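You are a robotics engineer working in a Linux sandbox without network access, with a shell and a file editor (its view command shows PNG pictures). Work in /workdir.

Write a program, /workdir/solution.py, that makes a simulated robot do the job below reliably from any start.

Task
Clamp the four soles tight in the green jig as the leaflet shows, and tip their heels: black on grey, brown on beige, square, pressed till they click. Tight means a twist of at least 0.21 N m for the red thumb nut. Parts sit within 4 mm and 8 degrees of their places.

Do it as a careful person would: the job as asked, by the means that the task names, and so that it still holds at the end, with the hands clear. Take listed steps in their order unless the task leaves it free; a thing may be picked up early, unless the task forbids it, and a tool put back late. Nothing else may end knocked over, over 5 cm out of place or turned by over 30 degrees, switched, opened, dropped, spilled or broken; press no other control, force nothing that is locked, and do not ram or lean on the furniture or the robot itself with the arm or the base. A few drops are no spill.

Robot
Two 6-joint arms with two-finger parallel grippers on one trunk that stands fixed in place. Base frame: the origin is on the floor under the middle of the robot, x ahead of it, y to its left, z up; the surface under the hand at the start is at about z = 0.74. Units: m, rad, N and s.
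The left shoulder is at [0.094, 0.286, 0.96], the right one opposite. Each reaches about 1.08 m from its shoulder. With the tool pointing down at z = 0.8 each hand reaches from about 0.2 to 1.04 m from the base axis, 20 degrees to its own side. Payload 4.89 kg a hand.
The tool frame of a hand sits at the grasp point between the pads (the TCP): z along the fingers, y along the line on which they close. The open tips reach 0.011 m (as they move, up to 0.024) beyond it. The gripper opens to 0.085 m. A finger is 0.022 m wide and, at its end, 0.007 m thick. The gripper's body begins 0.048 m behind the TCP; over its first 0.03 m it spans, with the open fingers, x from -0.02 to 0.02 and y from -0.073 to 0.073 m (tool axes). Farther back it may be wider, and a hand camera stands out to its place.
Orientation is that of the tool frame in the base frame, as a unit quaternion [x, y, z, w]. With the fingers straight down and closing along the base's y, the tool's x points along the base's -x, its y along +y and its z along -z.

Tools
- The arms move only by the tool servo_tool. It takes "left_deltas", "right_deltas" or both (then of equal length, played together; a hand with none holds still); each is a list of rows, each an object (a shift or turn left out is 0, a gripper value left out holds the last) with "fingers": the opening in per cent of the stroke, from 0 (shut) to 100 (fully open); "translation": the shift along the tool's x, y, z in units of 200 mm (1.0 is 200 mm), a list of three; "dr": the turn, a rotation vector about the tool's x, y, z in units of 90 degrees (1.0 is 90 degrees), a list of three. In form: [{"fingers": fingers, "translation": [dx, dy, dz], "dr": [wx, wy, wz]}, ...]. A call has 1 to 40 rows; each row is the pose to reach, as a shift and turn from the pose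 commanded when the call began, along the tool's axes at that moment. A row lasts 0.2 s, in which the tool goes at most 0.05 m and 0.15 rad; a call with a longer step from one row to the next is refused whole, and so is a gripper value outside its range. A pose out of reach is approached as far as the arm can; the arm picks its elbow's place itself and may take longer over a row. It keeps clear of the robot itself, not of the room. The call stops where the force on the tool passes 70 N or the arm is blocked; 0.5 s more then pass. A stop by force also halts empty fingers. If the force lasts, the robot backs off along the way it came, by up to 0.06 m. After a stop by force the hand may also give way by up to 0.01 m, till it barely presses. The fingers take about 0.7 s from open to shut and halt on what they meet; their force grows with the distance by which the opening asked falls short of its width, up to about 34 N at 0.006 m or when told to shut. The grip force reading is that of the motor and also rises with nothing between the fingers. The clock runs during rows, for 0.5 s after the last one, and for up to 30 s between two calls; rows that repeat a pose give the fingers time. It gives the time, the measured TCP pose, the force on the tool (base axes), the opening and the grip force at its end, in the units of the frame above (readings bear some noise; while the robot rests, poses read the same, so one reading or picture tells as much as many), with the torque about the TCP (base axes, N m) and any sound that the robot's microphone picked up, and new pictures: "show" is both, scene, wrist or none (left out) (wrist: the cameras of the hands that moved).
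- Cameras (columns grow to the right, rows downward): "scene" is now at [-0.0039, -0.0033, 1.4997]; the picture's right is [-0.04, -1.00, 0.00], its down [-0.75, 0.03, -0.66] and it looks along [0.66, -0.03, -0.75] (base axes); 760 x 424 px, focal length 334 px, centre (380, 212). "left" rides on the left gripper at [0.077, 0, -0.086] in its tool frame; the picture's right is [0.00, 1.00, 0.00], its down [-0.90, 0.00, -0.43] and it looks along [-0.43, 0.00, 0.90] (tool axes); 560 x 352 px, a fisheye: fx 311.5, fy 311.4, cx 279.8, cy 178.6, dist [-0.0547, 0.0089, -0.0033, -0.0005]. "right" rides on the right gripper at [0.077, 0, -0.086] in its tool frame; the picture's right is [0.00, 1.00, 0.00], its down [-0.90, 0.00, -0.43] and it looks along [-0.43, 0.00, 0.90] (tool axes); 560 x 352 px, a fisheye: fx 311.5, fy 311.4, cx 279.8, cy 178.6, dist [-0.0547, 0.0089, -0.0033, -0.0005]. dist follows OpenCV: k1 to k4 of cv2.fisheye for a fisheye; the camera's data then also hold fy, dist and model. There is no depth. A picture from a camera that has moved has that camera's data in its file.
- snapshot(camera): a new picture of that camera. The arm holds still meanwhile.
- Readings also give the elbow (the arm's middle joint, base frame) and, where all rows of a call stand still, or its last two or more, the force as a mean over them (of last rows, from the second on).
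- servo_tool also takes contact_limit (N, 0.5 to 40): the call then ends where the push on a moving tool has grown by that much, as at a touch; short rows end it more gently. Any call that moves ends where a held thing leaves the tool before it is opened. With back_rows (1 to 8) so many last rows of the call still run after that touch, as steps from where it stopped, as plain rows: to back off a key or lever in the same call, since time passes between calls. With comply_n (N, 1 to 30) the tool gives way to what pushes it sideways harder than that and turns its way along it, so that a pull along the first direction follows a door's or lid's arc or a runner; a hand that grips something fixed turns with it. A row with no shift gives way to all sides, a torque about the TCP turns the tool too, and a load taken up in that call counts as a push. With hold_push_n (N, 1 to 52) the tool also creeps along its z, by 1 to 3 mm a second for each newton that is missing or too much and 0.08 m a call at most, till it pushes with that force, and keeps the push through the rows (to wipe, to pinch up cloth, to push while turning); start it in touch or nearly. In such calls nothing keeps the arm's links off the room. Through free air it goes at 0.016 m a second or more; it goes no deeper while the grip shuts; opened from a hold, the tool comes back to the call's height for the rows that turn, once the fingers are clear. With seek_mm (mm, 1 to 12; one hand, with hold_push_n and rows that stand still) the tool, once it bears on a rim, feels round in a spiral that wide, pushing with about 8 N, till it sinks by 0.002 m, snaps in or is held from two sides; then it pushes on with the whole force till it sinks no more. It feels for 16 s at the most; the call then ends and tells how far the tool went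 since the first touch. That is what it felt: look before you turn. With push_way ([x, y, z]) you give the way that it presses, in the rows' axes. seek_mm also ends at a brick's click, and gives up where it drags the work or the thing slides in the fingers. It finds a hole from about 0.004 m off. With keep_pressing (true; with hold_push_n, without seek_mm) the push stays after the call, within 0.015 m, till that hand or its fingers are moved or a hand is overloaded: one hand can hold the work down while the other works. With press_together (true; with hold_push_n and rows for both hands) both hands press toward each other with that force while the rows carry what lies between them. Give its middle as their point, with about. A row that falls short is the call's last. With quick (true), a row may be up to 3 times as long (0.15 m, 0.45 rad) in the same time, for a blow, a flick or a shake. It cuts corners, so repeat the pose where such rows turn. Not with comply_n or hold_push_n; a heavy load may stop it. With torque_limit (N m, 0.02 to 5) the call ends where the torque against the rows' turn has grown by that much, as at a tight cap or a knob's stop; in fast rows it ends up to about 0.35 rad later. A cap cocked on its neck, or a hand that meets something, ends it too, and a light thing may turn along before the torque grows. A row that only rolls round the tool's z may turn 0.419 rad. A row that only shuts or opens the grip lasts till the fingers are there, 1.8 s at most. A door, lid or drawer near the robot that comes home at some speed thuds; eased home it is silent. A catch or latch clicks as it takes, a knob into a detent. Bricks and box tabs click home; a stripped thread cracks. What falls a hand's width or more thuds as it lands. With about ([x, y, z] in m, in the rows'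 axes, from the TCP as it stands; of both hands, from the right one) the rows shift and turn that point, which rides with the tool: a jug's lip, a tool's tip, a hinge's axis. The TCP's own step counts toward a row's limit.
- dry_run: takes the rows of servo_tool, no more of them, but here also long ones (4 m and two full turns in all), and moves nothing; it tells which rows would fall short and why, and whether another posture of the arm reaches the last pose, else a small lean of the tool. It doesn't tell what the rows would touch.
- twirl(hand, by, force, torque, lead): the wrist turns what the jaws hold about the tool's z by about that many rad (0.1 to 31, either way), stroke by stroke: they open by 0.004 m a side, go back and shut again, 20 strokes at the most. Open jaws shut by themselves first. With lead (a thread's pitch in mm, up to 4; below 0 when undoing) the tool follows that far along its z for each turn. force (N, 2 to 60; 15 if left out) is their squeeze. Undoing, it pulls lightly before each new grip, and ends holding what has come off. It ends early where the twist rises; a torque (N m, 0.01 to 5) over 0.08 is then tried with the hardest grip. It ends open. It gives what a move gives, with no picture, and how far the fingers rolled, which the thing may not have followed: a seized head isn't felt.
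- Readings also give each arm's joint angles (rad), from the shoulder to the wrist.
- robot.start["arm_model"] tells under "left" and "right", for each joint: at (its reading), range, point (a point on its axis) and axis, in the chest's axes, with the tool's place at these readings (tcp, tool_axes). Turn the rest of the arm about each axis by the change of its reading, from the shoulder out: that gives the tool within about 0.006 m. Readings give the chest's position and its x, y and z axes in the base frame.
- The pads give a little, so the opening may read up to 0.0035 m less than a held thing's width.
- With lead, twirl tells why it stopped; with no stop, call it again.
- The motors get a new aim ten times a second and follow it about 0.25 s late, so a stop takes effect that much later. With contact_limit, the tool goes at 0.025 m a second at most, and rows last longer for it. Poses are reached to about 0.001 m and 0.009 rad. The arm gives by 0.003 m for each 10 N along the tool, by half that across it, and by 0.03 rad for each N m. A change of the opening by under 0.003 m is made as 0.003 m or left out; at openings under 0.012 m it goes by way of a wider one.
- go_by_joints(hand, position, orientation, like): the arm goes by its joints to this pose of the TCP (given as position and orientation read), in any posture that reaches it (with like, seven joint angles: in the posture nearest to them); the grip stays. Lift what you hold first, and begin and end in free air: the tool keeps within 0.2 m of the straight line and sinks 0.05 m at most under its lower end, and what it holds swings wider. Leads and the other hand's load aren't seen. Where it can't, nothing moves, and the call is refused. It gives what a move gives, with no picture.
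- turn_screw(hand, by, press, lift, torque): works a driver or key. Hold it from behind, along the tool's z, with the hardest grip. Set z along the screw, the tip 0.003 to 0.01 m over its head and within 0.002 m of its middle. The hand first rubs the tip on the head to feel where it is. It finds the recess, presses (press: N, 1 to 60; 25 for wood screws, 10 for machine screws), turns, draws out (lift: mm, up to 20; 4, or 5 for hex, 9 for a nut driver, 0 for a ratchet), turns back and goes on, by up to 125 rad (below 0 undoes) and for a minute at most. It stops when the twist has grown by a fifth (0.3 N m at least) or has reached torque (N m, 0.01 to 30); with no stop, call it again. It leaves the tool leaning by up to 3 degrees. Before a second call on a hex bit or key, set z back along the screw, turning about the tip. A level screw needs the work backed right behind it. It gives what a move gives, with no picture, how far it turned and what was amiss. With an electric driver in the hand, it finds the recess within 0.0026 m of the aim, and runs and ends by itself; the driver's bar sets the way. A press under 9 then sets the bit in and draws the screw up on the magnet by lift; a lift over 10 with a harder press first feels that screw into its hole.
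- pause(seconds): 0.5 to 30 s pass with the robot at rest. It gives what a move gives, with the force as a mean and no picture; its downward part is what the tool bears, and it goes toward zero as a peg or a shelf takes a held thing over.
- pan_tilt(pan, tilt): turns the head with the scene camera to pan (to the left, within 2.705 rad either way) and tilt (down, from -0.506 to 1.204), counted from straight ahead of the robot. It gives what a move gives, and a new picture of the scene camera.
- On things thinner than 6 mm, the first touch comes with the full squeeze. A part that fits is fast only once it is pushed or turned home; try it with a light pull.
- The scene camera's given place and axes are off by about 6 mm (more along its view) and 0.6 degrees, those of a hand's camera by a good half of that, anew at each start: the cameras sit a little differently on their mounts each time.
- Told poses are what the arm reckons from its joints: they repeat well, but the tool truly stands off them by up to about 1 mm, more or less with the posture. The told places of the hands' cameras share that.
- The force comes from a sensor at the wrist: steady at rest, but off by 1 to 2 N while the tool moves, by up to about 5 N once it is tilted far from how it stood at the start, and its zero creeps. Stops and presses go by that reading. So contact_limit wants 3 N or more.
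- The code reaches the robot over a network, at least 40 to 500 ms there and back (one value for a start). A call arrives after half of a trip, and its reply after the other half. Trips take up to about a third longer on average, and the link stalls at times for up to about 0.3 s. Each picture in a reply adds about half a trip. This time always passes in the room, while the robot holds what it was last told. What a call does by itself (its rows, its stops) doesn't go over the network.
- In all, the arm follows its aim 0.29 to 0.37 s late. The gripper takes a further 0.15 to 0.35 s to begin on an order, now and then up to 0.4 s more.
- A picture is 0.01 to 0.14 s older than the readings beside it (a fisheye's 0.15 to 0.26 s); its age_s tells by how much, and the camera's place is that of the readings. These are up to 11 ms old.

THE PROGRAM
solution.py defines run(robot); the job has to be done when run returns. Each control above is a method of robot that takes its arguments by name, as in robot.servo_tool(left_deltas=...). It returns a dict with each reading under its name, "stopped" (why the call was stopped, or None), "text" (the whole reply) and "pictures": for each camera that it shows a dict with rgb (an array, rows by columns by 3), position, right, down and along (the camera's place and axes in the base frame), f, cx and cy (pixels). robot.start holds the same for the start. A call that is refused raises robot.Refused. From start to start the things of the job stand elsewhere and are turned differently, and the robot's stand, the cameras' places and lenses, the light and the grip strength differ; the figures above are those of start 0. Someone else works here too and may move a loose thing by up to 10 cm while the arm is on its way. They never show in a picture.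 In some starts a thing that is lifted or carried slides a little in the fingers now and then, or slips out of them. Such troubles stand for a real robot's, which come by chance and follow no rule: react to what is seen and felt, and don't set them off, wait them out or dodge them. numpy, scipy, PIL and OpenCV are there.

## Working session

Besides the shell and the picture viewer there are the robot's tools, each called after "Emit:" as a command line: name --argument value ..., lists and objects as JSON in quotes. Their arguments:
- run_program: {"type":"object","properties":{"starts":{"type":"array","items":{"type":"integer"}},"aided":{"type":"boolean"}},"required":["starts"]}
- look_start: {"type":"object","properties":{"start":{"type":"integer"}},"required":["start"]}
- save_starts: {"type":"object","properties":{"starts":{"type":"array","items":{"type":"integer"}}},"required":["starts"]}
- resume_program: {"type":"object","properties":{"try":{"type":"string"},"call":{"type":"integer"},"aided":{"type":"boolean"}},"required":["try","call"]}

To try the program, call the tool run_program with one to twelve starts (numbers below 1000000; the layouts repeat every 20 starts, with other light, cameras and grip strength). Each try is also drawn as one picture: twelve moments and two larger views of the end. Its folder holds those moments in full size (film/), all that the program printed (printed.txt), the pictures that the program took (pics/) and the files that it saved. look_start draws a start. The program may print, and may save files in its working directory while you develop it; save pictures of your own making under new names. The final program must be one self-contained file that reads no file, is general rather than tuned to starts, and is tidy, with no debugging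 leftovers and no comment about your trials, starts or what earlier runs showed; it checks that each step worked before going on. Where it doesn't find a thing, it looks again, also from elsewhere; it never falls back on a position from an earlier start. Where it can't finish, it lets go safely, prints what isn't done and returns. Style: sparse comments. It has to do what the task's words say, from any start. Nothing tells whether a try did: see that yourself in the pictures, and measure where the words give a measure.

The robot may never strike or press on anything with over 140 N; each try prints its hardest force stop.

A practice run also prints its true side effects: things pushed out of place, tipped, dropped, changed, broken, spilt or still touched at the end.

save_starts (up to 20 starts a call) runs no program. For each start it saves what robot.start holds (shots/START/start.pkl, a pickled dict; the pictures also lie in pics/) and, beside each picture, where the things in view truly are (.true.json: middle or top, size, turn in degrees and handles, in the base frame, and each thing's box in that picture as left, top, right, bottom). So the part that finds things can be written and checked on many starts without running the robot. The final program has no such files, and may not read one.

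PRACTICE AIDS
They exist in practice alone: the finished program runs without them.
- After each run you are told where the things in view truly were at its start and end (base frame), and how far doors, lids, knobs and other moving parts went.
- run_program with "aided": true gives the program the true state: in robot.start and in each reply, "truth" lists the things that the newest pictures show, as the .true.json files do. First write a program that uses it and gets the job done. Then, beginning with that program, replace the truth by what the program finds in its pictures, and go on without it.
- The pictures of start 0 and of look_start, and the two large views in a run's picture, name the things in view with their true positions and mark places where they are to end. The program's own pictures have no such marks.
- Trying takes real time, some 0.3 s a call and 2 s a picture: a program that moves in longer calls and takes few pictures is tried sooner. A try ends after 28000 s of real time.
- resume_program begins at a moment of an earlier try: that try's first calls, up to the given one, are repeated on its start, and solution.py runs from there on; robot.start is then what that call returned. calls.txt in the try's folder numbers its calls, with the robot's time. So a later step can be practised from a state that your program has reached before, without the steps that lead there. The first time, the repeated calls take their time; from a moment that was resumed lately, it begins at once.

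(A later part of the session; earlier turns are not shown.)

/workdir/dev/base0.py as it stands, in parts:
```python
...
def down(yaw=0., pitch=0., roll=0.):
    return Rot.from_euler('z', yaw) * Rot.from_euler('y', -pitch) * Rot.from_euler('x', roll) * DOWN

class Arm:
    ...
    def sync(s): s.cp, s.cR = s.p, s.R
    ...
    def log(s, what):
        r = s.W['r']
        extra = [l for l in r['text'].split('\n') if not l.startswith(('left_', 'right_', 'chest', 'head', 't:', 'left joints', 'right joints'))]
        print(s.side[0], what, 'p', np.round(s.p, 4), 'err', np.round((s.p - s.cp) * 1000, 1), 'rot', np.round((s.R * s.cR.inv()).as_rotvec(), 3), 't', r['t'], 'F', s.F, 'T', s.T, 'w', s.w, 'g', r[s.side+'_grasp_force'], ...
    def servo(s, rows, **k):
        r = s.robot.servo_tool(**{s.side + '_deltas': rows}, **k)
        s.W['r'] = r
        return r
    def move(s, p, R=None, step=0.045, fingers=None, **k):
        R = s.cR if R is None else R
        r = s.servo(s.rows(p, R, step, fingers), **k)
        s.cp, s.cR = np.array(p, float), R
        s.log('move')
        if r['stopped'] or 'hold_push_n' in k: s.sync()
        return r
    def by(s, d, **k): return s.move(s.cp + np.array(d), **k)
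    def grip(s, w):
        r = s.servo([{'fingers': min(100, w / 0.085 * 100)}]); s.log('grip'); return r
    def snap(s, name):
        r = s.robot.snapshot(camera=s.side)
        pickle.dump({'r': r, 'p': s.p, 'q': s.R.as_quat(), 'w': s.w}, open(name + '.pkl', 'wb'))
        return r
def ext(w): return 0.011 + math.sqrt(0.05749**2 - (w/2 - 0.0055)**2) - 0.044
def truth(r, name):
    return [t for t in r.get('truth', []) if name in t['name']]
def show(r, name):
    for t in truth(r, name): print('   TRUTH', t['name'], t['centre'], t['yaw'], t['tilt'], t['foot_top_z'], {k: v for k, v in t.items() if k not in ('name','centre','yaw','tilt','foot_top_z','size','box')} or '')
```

```bash
cd /workdir && cut -c1-250 runs/012_start20/printed.txt | head -60
```

```text
r move p [ 0.571  -0.0461  0.8404] err [ 0.  -0.1  0.4] rot [ 0.    -0.002  0.002] t 1.6 F [ 0.  -0.4  0.5] T [0.06 0.   0.02] w 0.0304 g 0.1  
r move p [ 0.5712 -0.0459  0.7853] err [ 0.2  0.1 -0.1] rot [ 0.002 -0.002  0.002] t 3.0 F [-0.2 -0.4  0.7] T [ 0.09 -0.03  0.02] w 0.0304 g 0.1  
r grip p [ 0.5711 -0.0459  0.7852] err [ 0.1  0.1 -0.2] rot [ 0.002 -0.002  0.002] t 4.4 F [-0.3  0.1  0.6] T [ 0.03 -0.03  0.01] w 0.0179 g 43.7  
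r move p [ 0.5709 -0.0462  0.8252] err [-0.1 -0.2 -0.2] rot [ 0.002 -0.002  0.002] t 5.9 F [-0.1 -0.1  0. ] T [0.02 0.   0.01] w 0.0179 g 43.8  
r move p [ 0.4298 -0.2495  0.8097] err [-0.2  0.5 -0.3] rot [-0.004 -0.004  0.004] t 7.9 F [0.  0.6 0.4] T [-0.09  0.04  0.01] w 0.0179 g 44.1  
r move p [ 0.4303 -0.2501  0.7772] err [ 0.3 -0.1  0.2] rot [-0.004 -0.004  0.006] t 8.9 F [0.2 0.6 0.5] T [-0.06  0.05  0.04] w 0.0179 g 43.5  
r move p [ 0.4301 -0.2501  0.7732] err [ 0.1 -0.1  8.2] rot [-0.004 -0.002  0.006] t 11.0 F [0.1 0.2 1.4] T [-0.01  0.    0.04] w 0.0179 g 43.8 stopped in row 7 (right hand): the force on the tool changed by as muc 
r grip p [ 0.4301 -0.2501  0.7732] err [0. 0. 0.] rot [0. 0. 0.] t 12.4 F [0.2 0.1 0.6] T [0.01 0.05 0.04] w 0.0296 g 0.1  
r move p [ 0.4302 -0.2501  0.8529] err [ 0.1  0.  -0.3] rot [ 0.    -0.002  0.   ] t 13.7 F [-0.7 -0.3  0. ] T [ 0.05 -0.08  0.02] w 0.0296 g 0.0  
r move p [ 0.6346 -0.2641  0.8601] err [ 0.6 -0.8  0.1] rot [ 0.     0.    -0.005] t 15.5 F [-0.3 -0.1 -0.1] T [ 0.04 -0.02  0.01] w 0.084 g 0.0  
r move p [ 0.6343 -0.2643  0.7638] err [ 0.3 -1.  -0.1] rot [-0.    -0.002 -0.007] t 17.1 F [-0.1  0.1  0.6] T [0.01 0.   0.03] w 0.084 g 0.1  
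r grip p [ 0.6338 -0.2643  0.7648] err [-0.2 -1.   0.9] rot [-0.002  0.    -0.009] t 19.1 F [-1.4  0.3  2.8] T [-0.08  0.04 -0.09] w 0.0451 g 35.6 stopped in row 1 (right hand): the held thing left the tool; the comma 
r move p [ 0.6342 -0.2645  0.844 ] err [ 0.2 -1.2  0.1] rot [-0.002  0.    -0.011] t 20.5 F [-0.3  0.1 -1. ] T [ 0.   -0.03  0.05] w 0.0435 g 38.5  
r move p [0.6372 0.0467 0.8438] err [ 2.2 -0.8 -0.1] rot [ 0.     0.    -0.006] t 23.6 F [ 0.2 -0.6 -0.4] T [0.11 0.02 0.02] w 0.0435 g 38.3  
   TRUTH right grey sandal sole [0.623, 0.047, 0.842] -180.0 0 [0.818, 0.865] 
r move p [0.6373 0.0467 0.7903] err [ 2.3 -0.8  0.4] rot [ 0.     0.    -0.006] t 25.2 F [-0.1  0.2 -0.4] T [-0.01 -0.01  0.05] w 0.0435 g 38.7  
r move p [0.6372 0.0469 0.7835] err [ 2.2 -0.6 13.6] rot [ 0.    -0.002 -0.006] t 27.2 F [-0.1  0.   2.1] T [ 0.03 -0.04  0.02] w 0.0435 g 38.4 stopped in row 7 (right hand): the force on the tool changed by as muc 
r grip p [0.6372 0.0469 0.7835] err [0. 0. 0.] rot [0. 0. 0.] t 28.8 F [0.1 0.1 0.6] T [-0.01  0.04  0.03] w 0.0803 g 0.0  
r move p [0.6376 0.0457 0.8735] err [ 0.4 -1.2  0. ] rot [ 0.002 -0.002  0.   ] t 30.1 F [-0.1  0.  -0.1] T [0.01 0.   0.02] w 0.0803 g 0.0  
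   TRUTH right grey sandal sole [0.622, 0.048, 0.781] -180.0 3 [0.751, 0.81] 
r move p [ 0.5761 -0.4025  0.8599] err [-0.9 -0.5 -0.1] rot [ 0.004 -0.004 -0.006] t 33.1 F [0.1 0.6 0.4] T [-0.09  0.05  0.02] w 0.0835 g 0.0  
r move p [ 0.577  -0.4022  0.7643] err [-0.  -0.2  0.4] rot [ 0.    -0.002 -0.006] t 34.7 F [0.2 0.4 0.9] T [-0.06  0.07  0.04] w 0.0835 g 0.2  
r grip p [ 0.5759 -0.4024  0.7658] err [-1.1 -0.4  1.9] rot [ 0.002  0.002 -0.006] t 37.2 F [-0.9 -0.2  6.3] T [ 0.02  0.12 -0.02] w 0.0445 g 34.5  
r move p [ 0.5763 -0.4024  0.8444] err [-0.7 -0.4  0.5] rot [ 0.002  0.002 -0.006] t 38.6 F [ 0.3  0.  -0.7] T [0.01 0.05 0.01] w 0.0432 g 39.2  
r move p [ 0.6351 -0.1426  0.8439] err [ 0.1 -0.1 -0. ] rot [ 0.002  0.002 -0.006] t 41.2 F [-0.3 -0.5 -0.9] T [ 0.09 -0.04  0.03] w 0.0432 g 39.2  
   TRUTH right beige sandal sole [0.62, -0.142, 0.841] 180.0 0 [0.818, 0.864] 
r move p [ 0.6353 -0.1427  0.7897] err [ 0.3 -0.2 -0.2] rot [ 0.002  0.002 -0.006] t 42.9 F [-0.1  0.1 -0.4] T [0.01 0.   0.02] w 0.0432 g 39.0  
r move p [ 0.6344 -0.1428  0.7817] err [-0.6 -0.3 11.8] rot [ 0.002  0.002 -0.006] t 45.0 F [-0.5  0.   0.7] T [ 0.03 -0.01  0.03] w 0.0432 g 39.6 stopped in row 7 (right hand): the force on the tool changed by as muc 
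r grip p [ 0.6355 -0.1429  0.7817] err [ 1.1 -0.1  0. ] rot [0. 0. 0.] t 46.6 F [ 0.  -0.2  0.4] T [0.04 0.02 0.02] w 0.08 g 0.1  
r move p [ 0.6346 -0.1431  0.8719] err [ 0.2 -0.3  0.2] rot [-0.    -0.002 -0.   ] t 48.0 F [-0.1 -0.2  0. ] T [0.06 0.02 0.02] w 0.08 g 0.0  
   TRUTH right beige sandal sole [0.619, -0.143, 0.775] -180.0 0 [0.752, 0.798] 
r move p [ 0.6011 -0.3498  0.9504] err [1.1 0.2 0.4] rot [ 0.004 -0.002 -0.   ] t 49.8 F [0.  0.5 0.1] T [-0.06  0.03  0.04] w 0.08 g 0.2  
l move p [0.6337 0.263  0.8596] err [-0.3 -0.6 -0.4] rot [-0.002 -0.    -0.001] t 51.6 F [0.6 0.6 0.6] T [-0.09  0.08  0.01] w 0.0851 g 0.1  
l move p [0.6345 0.263  0.7635] err [ 0.5 -0.6 -0.4] rot [-0.004 -0.    -0.001] t 53.2 F [-0.1  0.2  0.7] T [-0.02 -0.01  0.  ] w 0.0851 g 0.0  
l grip p [0.6334 0.2631 0.7663] err [-0.6 -0.5  2.4] rot [-0.004 -0.     0.003] t 55.5 F [-4.9  0.9  7. ] T [-0.01 -0.05  0.01] w 0.0435 g 40.1  
l move p [0.6344 0.2632 0.8439] err [ 0.4 -0.4 -0. ] rot [-0.004 -0.     0.003] t 57.0 F [ 0.1 -0.6 -1.1] T [ 0.1   0.01 -0.02] w 0.0435 g 39.3  
l move p [0.6355 0.1419 0.8439] err [ 0.5 -0.6 -0. ] rot [0.    0.002 0.006] t 58.8 F [ 0.5 -0.2 -0.7] T [ 0.01  0.06 -0.02] w 0.0435 g 39.6  
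   TRUTH left grey sandal sole [0.621, 0.141, 0.84] 180.0 0 [0.817, 0.864] 
l move p [0.6356 0.142  0.7896] err [ 0.6 -0.5 -0.3] rot [ 0.     0.    -0.004] t 60.4 F [ 0.2 -0.6  0.3] T [0.09 0.02 0.  ] w 0.0435 g 39.3  
l move p [0.6345 0.1419 0.7827] err [-0.5 -0.6 12.8] rot [ 0.     0.002 -0.004] t 62.4 F [-3.2  0.   2.1] T [ 0.07 -0.02  0.03] w 0.0435 g 39.5 stopped in row 7 (left hand): the force on the tool changed by as much 
l grip p [0.6353 0.142  0.7825] err [ 0.8  0.1 -0.2] rot [0. 0. 0.] t 64.0 F [ 0.3 -0.4  0.8] T [0.05 0.04 0.  ] w 0.0803 g 0.2  
l move p [0.6354 0.1419 0.8728] err [0.9 0.  0.1] rot [-0.    -0.002  0.   ] t 65.5 F [ 0.2 -0.3  0.6] T [ 0.05  0.01 -0.02] w 0.0803 g 0.1  
   TRUTH left grey sandal sole [0.619, 0.143, 0.775] -180.0 0 [0.752, 0.798] 
l move p [0.6336 0.3694 0.86  ] err [-0.4  0.7  0. ] rot [-0.004 -0.004  0.005] t 67.5 F [ 0.3 -0.1  0.5] T [0.04 0.03 0.  ] w 0.0832 g 0.1  
l move p [0.6342 0.3694 0.7632] err [ 0.2  0.7 -0.7] rot [-0.    -0.002  0.005] t 69.1 F [ 0.6 -0.4  0.7] T [0.05 0.07 0.01] w 0.0832 g 0.1  
l grip p [0.6332 0.3687 0.7651] err [-0.8 -0.   1.2] rot [ 0.002 -0.002  0.009] t 71.1 F [-0.7  0.3  1.4] T [-0.03  0.02  0.04] w 0.0456 g 42.7 stopped in row 1 (left hand): the held thing left the tool; the comman 
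l move p [0.6337 0.3689 0.8449] err [-0.3  0.2  1. ] rot [ 0.002 -0.     0.011] t 72.6 F [ 0.2 -0.3 -0.1] T [ 0.04  0.02 -0.03] w 0.044 g 40.3  
l move p [ 0.6374 -0.0475  0.8451] err [2.4 0.  1.2] rot [-0.004  0.     0.004] t 76.2 F [ 0.2  0.4 -0.6] T [-0.05  0.03 -0.01] w 0.044 g 39.1  
   TRUTH left beige sandal sole [0.623, -0.049, 0.843] 179.0 0 [0.819, 0.866] 
l move p [ 0.6376 -0.0474  0.7904] err [2.6 0.1 0.5] rot [-0.004  0.002  0.004] t 77.8 F [ 0.2 -0.7  0. ] T [0.1  0.03 0.02] w 0.044 g 40.3  
l move p [ 0.6374 -0.0476  0.7837] err [ 2.4 -0.1 13.8] rot [-0.006 -0.004  0.004] t 79.8 F [-0.1 -0.3  2. ] T [ 0.02 -0.01  0.01] w 0.044 g 39.5 stopped in row 7 (left hand): the force on the tool changed by as much 
l grip p [ 0.6374 -0.0476  0.7837] err [0. 0. 0.] rot [0. 0. 0.] t 81.5 F [-0.3 -0.2  1. ] T [ 0.03 -0.04  0.  ] w 0.0803 g 0.1  
l move p [ 0.6376 -0.0475  0.8734] err [ 0.2  0.1 -0.3] rot [0. 0. 0.] t 82.7 F [0.1 0.1 0.4] T [-0.02  0.01 -0.02] w 0.0803 g 0.1  
   TRUTH left beige sandal sole [0.623, -0.048, 0.781] 179.0 3 [0.751, 0.81] 
l move p [0.5991 0.3493 0.9527] err [-0.9 -0.7  2.7] rot [-0.002 -0.    -0.   ] t 85.5 F [ 0.  -0.3  0.3] T [ 0.06 -0.02 -0.01] w 0.0803 g 0.1  
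l move p [0.7914 0.123  0.8503] err [-0.6  0.   0.3] rot [0.008 0.003 0.001] t 88.7 F [0.5 0.2 1.1] T [-0.04  0.06 -0.01] w 0.036 g 0.0  
l move p [0.7918 0.1237 0.7904] err [-0.2  0.7  0.4] rot [0.008 0.003 0.   ] t 90.3 F [0.6 0.3 1. ] T [-0.06  0.08  0.  ] w 0.036 g 0.0  
l move p [0.7918 0.1238 0.7664] err [-0.2  0.8  0.3] rot [0.008 0.003 0.   ] t 92.8 F [0.4 0.  0.8] T [-0.01  0.04 -0.01] w 0.036 g 0.0  
l grip p [0.7918 0.1238 0.7665] err [-0.2  0.8  0.4] rot [0.008 0.003 0.   ] t 94.2 F [0.  0.1 1.3] T [ 0.02  0.04 -0.01] w 0.024 g 43.3  
l move p [0.7918 0.1238 0.7766] err [-0.2  0.8  0.5] rot [0.008 0.003 0.   ] t 95.4 F [ 0.3 -0.5 -2.7] T [ 0.06  0.04 -0.02] w 0.024 g 43.5  
```

View /workdir/runs/012_start20/film.png

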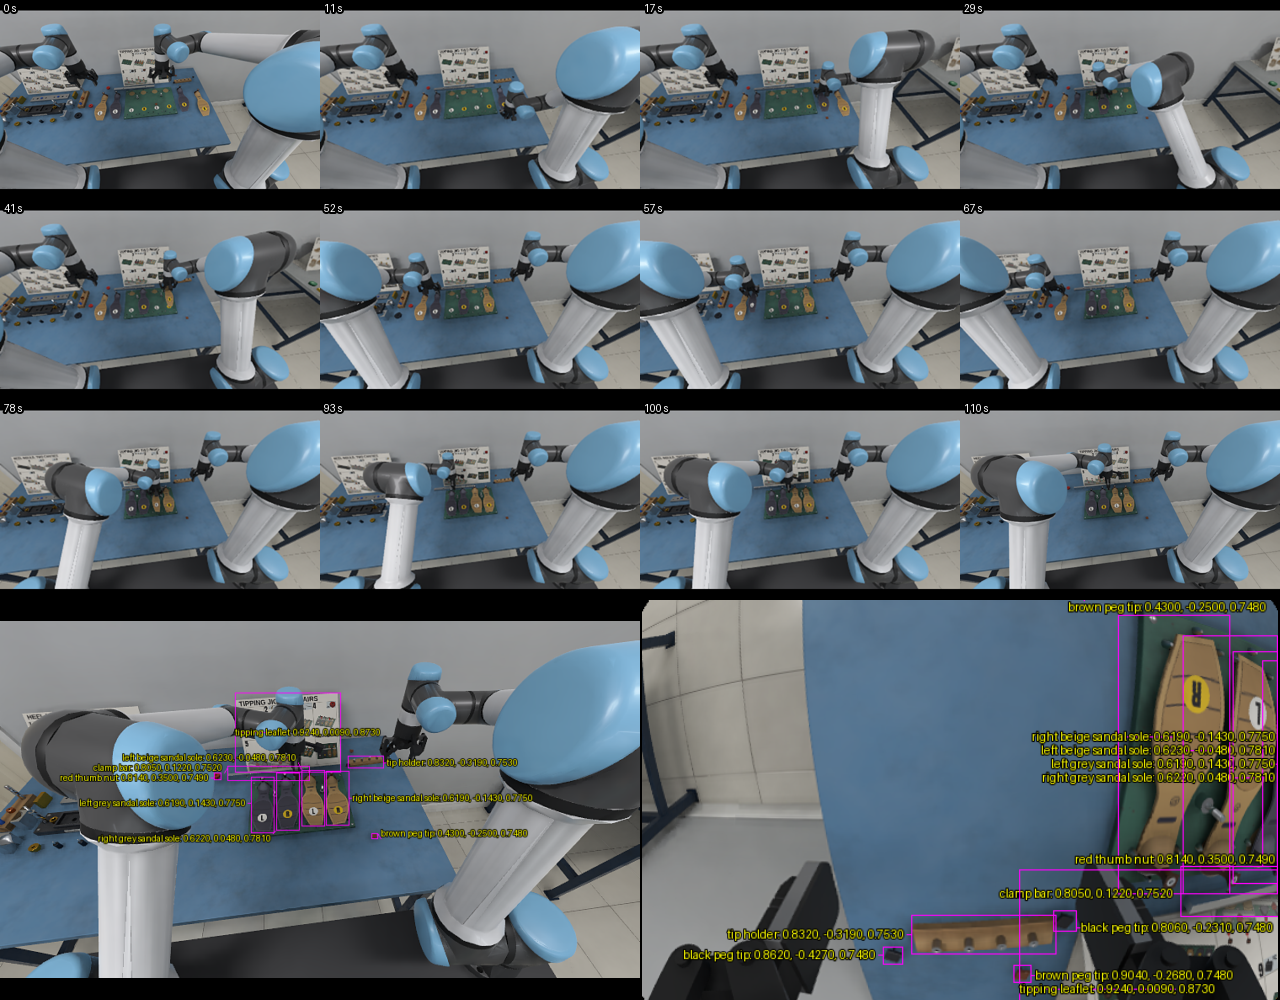

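```bash
cd /workdir && cat > dev/exp_build.py <<'EOF'

def exact(A, p):
    p = np.array(p, float)
    for i in range(3):
        e = p - A.p
        if np.abs(e).max() < 0.0006: break
        A.move(A.cp + e)
def tr(A, name):
    return truth(A.snap('tmp'), name)[0]
def run(robot):
    W = {'r': robot.start}
    L, R = Arm(robot, 'left', W), Arm(robot, 'right', W)
    yaw = math.radians(11)
    R.move([0.571, -0.046, 0.84], down(yaw), fingers=35)
    R.move([0.571, -0.046, 0.7854], step=0.02)
    R.grip(0.0)
    R.by([0, 0, 0.04], step=0.02)
    R.move([0.43, -0.25, 0.81], down())
    R.move([0.43, -0.25, 0.777])
    R.by([0, 0, -0.012], step=0.001, contact_limit=3)
    R.grip(0.03)
    R.by([0, 0, 0.08])
    for A, c, yaw, y, name in ((R, (0.618, -0.263), -1, 0.0475, 'right grey'), (R, (0.561, -0.402), 0, -0.1425, 'right beige'), (L, (0.618, 0.263), 2, 0.1425, 'left grey'), (L, (0.618, 0.369), -1, -0.0475, 'left beige')):
        yaw = math.radians(yaw)
        g = np.array(c) + 0.016 * np.array([math.cos(yaw), math.sin(yaw)])
        A.move([*g, 0.86], down(yaw), fingers=98)
        A.move([*g, 0.74 + ext(0.045) + 0.002], step=0.03)
        A.grip(0.0)
        A.by([0, 0, 0.08], step=0.03)
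        A.move([0.635, y, A.cp[2]], down(), step=0.03)
        A.move([0.635, y, 0.752 + ext(0.045) + 0.02], step=0.02)
        t = tr(A, name); print(t)
        exact(A, A.p + np.array([0.6185 - t['centre'][0], y - t['centre'][1], 0]))
        A.by([0, 0, -0.025], step=0.002, contact_limit=5)
        A.grip(0.08)
        show(A.by([0, 0, 0.09]), name)
        if 'beige' in name: A.move([0.6, 0.35 if A is L else -0.35, 0.95])
    L.move([0.792, 0.123, 0.85], down(math.pi/2), fingers=42); L.snap('b0')
    L.move([0.792, 0.123, 0.79], step=0.02)
    L.move([0.792, 0.123, 0.74 + ext(0.024) + 0.002], step=0.003, contact_limit=4)
    L.grip(0)
    L.by([0, 0, 0.01], step=0.01)
    L.by([-0.01, 0, 0.06], step=0.02); show(L.snap('b3'), 'bar')
    L.move([0.657, 0.0, L.cp[2]], step=0.02); show(L.snap('b4'), 'bar')
    L.move([0.657, 0.0, 0.794 + ext(0.024) + 0.003 + 0.003], step=0.02); show(L.snap('b5'), 'bar')
    t = tr(L, 'bar')
    exact(L, L.p + np.array([0.6575 - t['centre'][0], - t['centre'][1], 0]))
    L.by([0, 0, -0.04], step=0.002, contact_limit=6); show(L.snap('b6'), 'bar')
    L.grip(0.035)
    L.by([0, 0, 0.1]); r = L.snap('b7'); show(r, 'bar'); show(r, 'leaflet'); show(r, 'sole')
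EOF
cat dev/base0.py dev/exp_build.py > solution.py && python3 -m py_compile solution.py
```

```text
(no output)
```

Emit:
run_program --starts '[40,60]' --aided true

```text
start 40: the program ran to its end; ended at 128 s after 79 calls; force stops 0; side effects: none; picture: runs/013_start40/film.png
truly, at the start (base frame, m): left grey sandal sole middle [0.618, 0.263, 0.763], turned -178.0 degrees; right grey sandal sole middle [0.618, -0.263, 0.763], turned 179.0 degrees; left beige sandal sole middle [0.618, 0.369, 0.763], turned 179.0 degrees; right beige sandal sole middle [0.561, -0.402, 0.763], turned 180.0 degrees; clamp bar middle [0.792, 0.123, 0.747], turned 90.0 degrees; red thumb nut middle [0.814, 0.35, 0.749], turned -23.0 degrees; red thumb nut middle [0.628, 0.453, 0.749], turned 167.0 degrees; black peg tip middle [0.806, -0.231, 0.748], turned 64.0 degrees; black peg tip middle [0.862, -0.427, 0.748], turned -114.0 degrees; brown peg tip middle [0.904, -0.268, 0.748], turned -102.0 degrees; brown peg tip middle [0.571, -0.046, 0.76], turned 11.0 degrees; water coupling middle [0.645, 0.525, 0.772], turned 90.0 degrees; copper sprue bush middle [0.7, 0.525, 0.762], turned -90.0 degrees; guide pillar middle [0.765, 0.525, 0.792], turned -90.0 degrees; drilled holder middle [0.705, 0.525, 0.753], turned -90.0 degrees; seat core middle [0.55, 0.525, 0.748], turned -90.0 degrees
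truly, at the end (base frame, m): left grey sandal sole middle [0.618, 0.143, 0.775], turned 180.0 degrees; right grey sandal sole middle [0.618, 0.047, 0.775], turned -180.0 degrees; left beige sandal sole middle [0.618, -0.047, 0.775], turned 180.0 degrees; right beige sandal sole middle [0.619, -0.143, 0.775], turned 180.0 degrees; clamp bar middle [0.658, -0.001, 0.773], turned 90.0 degrees; red thumb nut middle [0.814, 0.35, 0.749], turned -23.0 degrees; black peg tip middle [0.806, -0.231, 0.748], turned 64.0 degrees; black peg tip middle [0.862, -0.427, 0.748], turned -114.0 degrees; brown peg tip middle [0.904, -0.268, 0.748], turned -102.0 degrees; brown peg tip middle [0.43, -0.25, 0.748], turned 0.0 degrees; tipping leaflet middle [0.924, 0.009, 0.873], turned -89.0 degrees; tip holder middle [0.832, -0.319, 0.753], turned -86.0 degrees
0.6009 0.3496 0.951 ] err [ 0.9 -0.4  1. ] rot [-0.002 -0.002 -0.002] t 104.6 F [ 0.5  0.3 -0.4] T [-0.02  0.07  0.01] w 0.0808 g 0.0  
l move p [0.7928 0.1223 0.85  ] err [ 0.8 -0.7  0. ] rot [ 0.001  0.004 -0.003] t 107.9 F [ 0.4 -0.1 -0.4] T [0.01 0.04 0.  ] w 0.0356 g 0.1  
l move p [0.7923 0.1223 0.7897] err [ 0.3 -0.7 -0.3] rot [ 0.     0.006 -0.003] t 109.7 F [ 0.6 -0.3 -0.2] T [0.05 0.08 0.03] w 0.0356 g 0.0  
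l move p [0.7925 0.1223 0.7663] err [ 0.5 -0.7  0.2] rot [ 0.     0.003 -0.003] t 112.2 F [ 0.5 -0.1  0.1] T [0.02 0.09 0.02] w 0.0356 g 0.0  
l grip p [0.7924 0.1223 0.7663] err [ 0.4 -0.7  0.2] rot [ 0.     0.003 -0.006] t 113.7 F [-0.1 -0.2  0.4] T [0.04 0.09 0.02] w 0.024 g 39.5  
l move p [0.7924 0.1222 0.7762] err [ 0.4 -0.8  0.1] rot [ 0.     0.003 -0.003] t 115.0 F [ 0.5 -0.1 -3. ] T [0.02 0.09 0.  ] w 0.024 g 39.7  
l move p [0.7825 0.1221 0.8359] err [ 0.5 -0.9 -0.2] rot [ 0.     0.003 -0.003] t 116.7 F [ 0.7 -0.1 -4.2] T [0.02 0.12 0.  ] w 0.024 g 39.4  
   TRUTH clamp bar [0.783, 0.122, 0.817] 90.0 0 [0.81, 0.824] 
l move p [ 0.6576 -0.0001  0.8361] err [ 0.6 -0.1 -0. ] rot [ 0.     0.003 -0.003] t 119.7 F [ 0.3  0.2 -3.8] T [-0.01  0.07  0.02] w 0.024 g 40.0  
   TRUTH clamp bar [0.657, 0.0, 0.817] 90.0 0 [0.81, 0.824] 
l move p [ 0.6571 -0.0004  0.8244] err [ 0.1 -0.4  0.3] rot [ 0.     0.003 -0.003] t 121.1 F [ 0.3  0.4 -3.3] T [-0.04  0.05  0.02] w 0.024 g 39.2  
   TRUTH clamp bar [0.657, 0.0, 0.805] 90.0 0 [0.798, 0.812] 
l move p [ 0.6567 -0.0002  0.8149] err [-0.3 -0.2 30.8] rot [-0.006  0.006 -0.007] t 124.1 F [ 0.5 -0.4 -3. ] T [0.03 0.09 0.  ] w 0.024 g 39.7 stopped in row 8 (left hand): the force on the tool changed by as much 
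   TRUTH clamp bar [0.657, 0.0, 0.796] 90.0 4 [0.776, 0.816] 
l grip p [ 0.6569 -0.0004  0.8154] err [ 0.2 -0.2  0.5] rot [ 0.011 -0.003  0.001] t 125.8 F [ 0.7 -0.1 -0.3] T [0.03 0.09 0.01] w 0.0356 g 0.1  
l move p [ 0.6563 -0.0017  0.9152] err [-0.4 -1.5  0.3] rot [ 0.008 -0.003  0.001] t 127.3 F [ 0.7  0.  -0.3] T [ 0.01  0.09 -0.01] w 0.0356 g 0.0  
   TRUTH clamp bar [0.658, -0.001, 0.773] 90.0 0 [0.766, 0.78] 
   TRUTH tipping leaflet [0.924, 0.009, 0.873] -89.0 0 [0.74, 1.005] 
   TRUTH left grey sandal sole [0.618, 0.143, 0.775] 180.0 0 [0.752, 0.798] 
   TRUTH right grey sandal sole [0.618, 0.047, 0.775] -180.0 0 [0.752, 0.798] 
   TRUTH left beige sandal sole [0.618, -0.047, 0.775] 180.0 0 [0.752, 0.798] 
   TRUTH right beige sandal sole [0.619, -0.143, 0.775] 180.0 0 [0.752, 0.798]

start 60: the program ran to its end; ended at 127 s after 74 calls; force stops 0; side effects: none; picture: runs/013_start60/film.png
truly, at the start (base frame, m): left grey sandal sole middle [0.618, 0.263, 0.763], turned -178.0 degrees; right grey sandal sole middle [0.618, -0.263, 0.763], turned 179.0 degrees; left beige sandal sole middle [0.618, 0.369, 0.763], turned 179.0 degrees; right beige sandal sole middle [0.561, -0.402, 0.763], turned 180.0 degrees; clamp bar middle [0.792, 0.123, 0.747], turned 90.0 degrees; red thumb nut middle [0.814, 0.35, 0.749], turned -23.0 degrees; red thumb nut middle [0.628, 0.453, 0.749], turned 167.0 degrees; black peg tip middle [0.806, -0.231, 0.748], turned 64.0 degrees; black peg tip middle [0.862, -0.427, 0.748], turned -114.0 degrees; brown peg tip middle [0.904, -0.268, 0.748], turned -102.0 degrees; brown peg tip middle [0.571, -0.046, 0.76], turned 11.0 degrees; tip holder middle [0.832, -0.319, 0.753], turned -86.0 degrees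; water coupling middle [0.645, 0.525, 0.772], turned 90.0 degrees; seat core middle [0.55, 0.525, 0.748], turned -90.0 degrees; copper sprue bush middle [0.7, 0.525, 0.762], turned -90.0 degrees; tipping leaflet middle [0.924, 0.009, 0.873], turned -89.0 degrees
truly, at the end (base frame, m): left grey sandal sole middle [0.619, 0.143, 0.775], turned 180.0 degrees; right grey sandal sole middle [0.619, 0.047, 0.775], turned 180.0 degrees; left beige sandal sole middle [0.619, -0.047, 0.775], turned 180.0 degrees; right beige sandal sole middle [0.619, -0.143, 0.775], turned 180.0 degrees; clamp bar middle [0.657, 0.001, 0.773], turned 90.0 degrees; red thumb nut middle [0.814, 0.35, 0.749], turned -23.0 degrees; black peg tip middle [0.806, -0.231, 0.748], turned 64.0 degrees; black peg tip middle [0.862, -0.427, 0.748], turned -114.0 degrees; brown peg tip middle [0.904, -0.268, 0.748], turned -102.0 degrees; brown peg tip middle [0.43, -0.25, 0.748], turned 0.0 degrees; tipping leaflet middle [0.924, 0.009, 0.873], turned -89.0 degrees; tip holder middle [0.832, -0.319, 0.753], turned -86.0 degrees
 0.0808 g 0.0  
l move p [0.7908 0.1229 0.8503] err [-1.2 -0.1  0.3] rot [0.004 0.001 0.006] t 103.9 F [ 0.6  0.5 -0.2] T [-0.08  0.11  0.  ] w 0.036 g 0.0  
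l move p [0.7913 0.1232 0.7904] err [-0.7  0.2  0.4] rot [0.001 0.001 0.003] t 105.6 F [ 0.  -0.6 -0.3] T [0.09 0.02 0.  ] w 0.036 g 0.0  
l move p [0.7914 0.1231 0.7667] err [-0.6  0.1  0.6] rot [0.001 0.001 0.006] t 108.1 F [ 0.7 -0.2  0.3] T [0.02 0.1  0.  ] w 0.036 g 0.0  
l grip p [0.7915 0.1231 0.7669] err [-0.5  0.1  0.8] rot [ 0.003 -0.     0.003] t 109.5 F [ 0.9 -0.4  0.2] T [0.11 0.09 0.01] w 0.024 g 41.5  
l move p [0.7913 0.1235 0.7763] err [-0.7  0.5  0.2] rot [ 0.003 -0.     0.006] t 110.7 F [-0.1  0.1 -3.1] T [-0.02 -0.01 -0.02] w 0.024 g 42.5  
l move p [0.7815 0.1234 0.8371] err [-0.5  0.4  1. ] rot [0.001 0.001 0.006] t 112.3 F [ 0.  -0.3 -4. ] T [ 0.05  0.   -0.02] w 0.024 g 42.0  
   TRUTH clamp bar [0.782, 0.123, 0.817] 90.0 0 [0.81, 0.824] 
l move p [ 0.657  -0.0001  0.8355] err [ 0.  -0.1 -0.6] rot [0.004 0.001 0.006] t 115.3 F [ 0.2 -0.1 -3. ] T [ 0.02  0.04 -0.01] w 0.024 g 42.2  
   TRUTH clamp bar [0.657, -0.001, 0.816] 90.0 0 [0.809, 0.823] 
l move p [ 0.6568 -0.      0.8241] err [-0.2 -0.  -0. ] rot [ 0.003 -0.     0.006] t 116.7 F [ 0.3  0.1 -3.1] T [-0.01  0.05  0.  ] w 0.024 g 41.3  
   TRUTH clamp bar [0.657, -0.001, 0.804] 90.0 0 [0.797, 0.811] 
l move p [0.6571 0.0011 0.8239] err [-0.4  0.1 -0.2] rot [0.001 0.001 0.006] t 118.4 F [ 0.6 -0.1 -2.3] T [0.03 0.08 0.01] w 0.024 g 41.9  
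l move p [0.6575 0.0012 0.7927] err [0.  0.2 8.6] rot [0.007 0.001 0.003] t 123.1 F [ 0.2  0.  -0.8] T [0.09 0.05 0.02] w 0.024 g 42.1 stopped in row 20 (left hand): the force on the tool changed by as muc 
   TRUTH clamp bar [0.657, 0.001, 0.773] 90.0 0 [0.766, 0.781] 
l grip p [0.6575 0.0012 0.7928] err [0.  0.  0.1] rot [-0.001  0.001  0.003] t 124.9 F [ 0.3 -0.3  0.3] T [0.04 0.05 0.01] w 0.0356 g 0.1  
l move p [0.6576 0.0016 0.8924] err [ 0.1  0.4 -0.3] rot [-0.004 -0.004 -0.   ] t 126.3 F [ 0.2 -0.4 -0.6] T [ 0.06  0.03 -0.01] w 0.0356 g 0.1  
   TRUTH clamp bar [0.657, 0.001, 0.773] 90.0 0 [0.766, 0.78] 
   TRUTH tipping leaflet [0.924, 0.009, 0.873] -89.0 0 [0.74, 1.005] 
   TRUTH left grey sandal sole [0.619, 0.143, 0.775] 180.0 0 [0.752, 0.798] 
   TRUTH right grey sandal sole [0.619, 0.047, 0.775] 180.0 0 [0.752, 0.798] 
   TRUTH left beige sandal sole [0.619, -0.047, 0.775] 180.0 0 [0.752, 0.798] 
   TRUTH right beige sandal sole [0.619, -0.143, 0.775] 180.0 0 [0.752, 0.798]
```

```bash
cd /workdir && cat > dev/exp_nut.py <<'EOF'

def near(r, name, p):
    t = min(truth(r, name), key=lambda t: np.hypot(t['centre'][0]-p[0], t['centre'][1]-p[1]))
    print('   TRUTH', t['name'], t['centre'], t['yaw'], t['tilt'], t['foot_top_z'], {k: v for k, v in t.items() if k not in ('name','centre','yaw','tilt','foot_top_z','size','box')} or '')
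    return t
def run(robot):
    W = {'r': robot.pause(seconds=0.5)}
    L, R = Arm(robot, 'left', W), Arm(robot, 'right', W)
    for k, (src, y) in enumerate((((0.814, 0.35), 0.095), ((0.628, 0.453), -0.095))):
        L.move([*src, 0.88], down(0), fingers=55)
        L.move([*src, 0.74 + ext(0.03) + 0.004], step=0.03)
        L.grip(0)
        L.by([0, 0, 0.08], step=0.03)
        L.move([0.657, y, L.cp[2]], step=0.03)
        L.move([0.657, y, 0.794 + ext(0.03) + 0.004 + 0.005], step=0.03); t = near(L.snap('n2'), 'nut', L.p)
        L.by([0.6575 - t['centre'][0], y - t['centre'][1], 0]); t = near(L.snap('n2'), 'nut', L.p)
        L.by([0, 0, -0.02], step=0.001, contact_limit=4); near(L.snap('n3'), 'nut', L.p)
        L.servo([{}] * 5, hold_push_n=10, seek_mm=3); L.log('seek'); L.sync(); near(L.snap('n3b'), 'nut', L.p)
        L.by([0, 0, -0.012], step=0.001, contact_limit=6); near(L.snap('n3c'), 'nut', L.p)
        for i in range(8):
            r = robot.twirl(hand='left', by=9, force=15, torque=0.3, lead=1.25); W['r'] = r; L.log('twirl'); L.sync()
            print([k for k in r if not k.startswith(('left_', 'right_'))])
            near(L.snap('n4_%d_%d' % (k, i)), 'nut', L.p)
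            if r['stopped']: break
        L.grip(0.05)
        L.by([0, 0, 0.08]); r = L.snap('n5_%d' % k); show(r, 'nut'); show(r, 'bar'); show(r, 'sole')
        L.move(L.cp, down(0) if False else L.cR)
        print(L.R.as_quat(), W['r']['left_joint angles'])
EOF
cat dev/base0.py dev/exp_nut.py > solution.py && python3 -m py_compile solution.py
```

```text
(no output)
```

Emit:
resume_program --try "013_start60" --call 74 --aided true

```text
start 60: the program ran to its end; ended at 547 s after 59 calls; force stops 0; side effects: none; picture: runs/014_start60/film.png
truly, at the start (base frame, m): left grey sandal sole middle [0.618, 0.263, 0.763], turned -178.0 degrees; right grey sandal sole middle [0.618, -0.263, 0.763], turned 179.0 degrees; left beige sandal sole middle [0.618, 0.369, 0.763], turned 179.0 degrees; right beige sandal sole middle [0.561, -0.402, 0.763], turned 180.0 degrees; clamp bar middle [0.792, 0.123, 0.747], turned 90.0 degrees; red thumb nut middle [0.814, 0.35, 0.749], turned -23.0 degrees; red thumb nut middle [0.628, 0.453, 0.749], turned 167.0 degrees; black peg tip middle [0.806, -0.231, 0.748], turned 64.0 degrees; black peg tip middle [0.862, -0.427, 0.748], turned -114.0 degrees; brown peg tip middle [0.904, -0.268, 0.748], turned -102.0 degrees; brown peg tip middle [0.571, -0.046, 0.76], turned 11.0 degrees; tip holder middle [0.832, -0.319, 0.753], turned -86.0 degrees; water coupling middle [0.645, 0.525, 0.772], turned 90.0 degrees; seat core middle [0.55, 0.525, 0.748], turned -90.0 degrees; copper sprue bush middle [0.7, 0.525, 0.762], turned -90.0 degrees; tipping leaflet middle [0.924, 0.009, 0.873], turned -89.0 degrees
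truly, at the end (base frame, m): left grey sandal sole middle [0.619, 0.143, 0.775], turned 180.0 degrees; right grey sandal sole middle [0.619, 0.047, 0.775], turned 180.0 degrees; left beige sandal sole middle [0.619, -0.047, 0.775], turned 180.0 degrees; right beige sandal sole middle [0.619, -0.143, 0.775], turned 180.0 degrees; clamp bar middle [0.657, 0.001, 0.773], turned 90.0 degrees; red thumb nut middle [0.658, 0.095, 0.789], turned -29.0 degrees; red thumb nut middle [0.658, -0.095, 0.789], turned 154.0 degrees; black peg tip middle [0.806, -0.231, 0.748], turned 64.0 degrees; black peg tip middle [0.862, -0.427, 0.748], turned -114.0 degrees; brown peg tip middle [0.904, -0.268, 0.748], turned -102.0 degrees; brown peg tip middle [0.43, -0.25, 0.748], turned 0.0 degrees; tipping leaflet middle [0.924, 0.009, 0.873], turned -89.0 degrees; tip holder middle [0.832, -0.319, 0.753], turned -86.0 degrees
gers rolled: 9.006', 'strokes: 4']
['stopped', 'text', 't', 'chest position', 'chest axes', 'head pan, tilt', 'fingers rolled', 'strokes', 'truth', 'pictures']
   TRUTH red thumb nut [0.658, -0.095, 0.793] -145.0 0 [0.784, 0.803] 
l twirl p [ 0.6582 -0.0948  0.8106] err [ 0.  -0.1 -1.3] rot [0.005 0.008 0.42 ] t 475.2 F [ 0.1 -0.5  0.7] T [ 0.08  0.01 -0.01] w 0.0428 g 0.1  ['fingers rolled: 9.006', 'strokes: 4']
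['stopped', 'text', 't', 'chest position', 'chest axes', 'head pan, tilt', 'fingers rolled', 'strokes', 'truth', 'pictures']
   TRUTH red thumb nut [0.658, -0.095, 0.791] 58.0 0 [0.782, 0.801] 
l twirl p [ 0.6582 -0.0936  0.8088] err [ 0.   1.2 -1.8] rot [0.001 0.009 0.425] t 517.4 F [ 0.2 -0.5  0.1] T [ 0.08  0.02 -0.01] w 0.044 g 0.0  ['fingers rolled: 9.006', 'strokes: 4']
['stopped', 'text', 't', 'chest position', 'chest axes', 'head pan, tilt', 'fingers rolled', 'strokes', 'truth', 'pictures']
   TRUTH red thumb nut [0.658, -0.095, 0.79] -98.0 0 [0.78, 0.799] 
l twirl p [ 0.6586 -0.0946  0.8083] err [ 0.4 -1.  -0.5] rot [0.016 0.013 1.247] t 542.9 F [ 0.4 -0.3  0.1] T [0.06 0.06 0.  ] w 0.044 g 0.0 the twist at the wrist rose to the torque asked for ['fingers rolled: 1.763', 'strokes: 4', 'stopped: the twist at the wrist rose to the torque asked for']
['stopped', 'text', 't', 'chest position', 'chest axes', 'head pan, tilt', 'fingers rolled', 'strokes', 'truth', 'pictures']
   TRUTH red thumb nut [0.658, -0.095, 0.789] 154.0 0 [0.78, 0.799] 
l grip p [ 0.6586 -0.0946  0.8083] err [0. 0. 0.] rot [0. 0. 0.] t 544.5 F [ 0.  -0.3  0.1] T [0.06 0.01 0.  ] w 0.05 g 0.0  
l move p [ 0.6585 -0.0947  0.8888] err [-0.1 -0.1  0.5] rot [-0.    -0.002  0.   ] t 545.7 F [ 0.  -0.3 -0.1] T [ 0.06 -0.02 -0.03] w 0.05 g 0.1  
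   TRUTH red thumb nut [0.658, 0.095, 0.789] -29.0 0 [0.78, 0.799] 
   TRUTH red thumb nut [0.658, -0.095, 0.789] 154.0 0 [0.78, 0.799] 
   TRUTH clamp bar [0.657, 0.001, 0.773] 90.0 0 [0.766, 0.78] 
   TRUTH left grey sandal sole [0.619, 0.143, 0.775] 180.0 0 [0.752, 0.798] 
   TRUTH right grey sandal sole [0.619, 0.047, 0.775] 180.0 0 [0.752, 0.798] 
   TRUTH left beige sandal sole [0.619, -0.047, 0.775] 180.0 0 [0.752, 0.798] 
   TRUTH right beige sandal sole [0.619, -0.143, 0.775] 180.0 0 [0.752, 0.798] 
l move p [ 0.6586 -0.0948  0.8888] err [ 0.  -0.2  0.5] rot [0. 0. 0.] t 547.1 F [-0.1 -0.1  0. ] T [ 0.03 -0.03 -0.02] w 0.05 g 0.1  
[ 0.09296514  0.99562671 -0.00699738 -0.00599775] [0.534, 0.805, 0.0, 1.087, 1.888, 1.553, 0.347]
```

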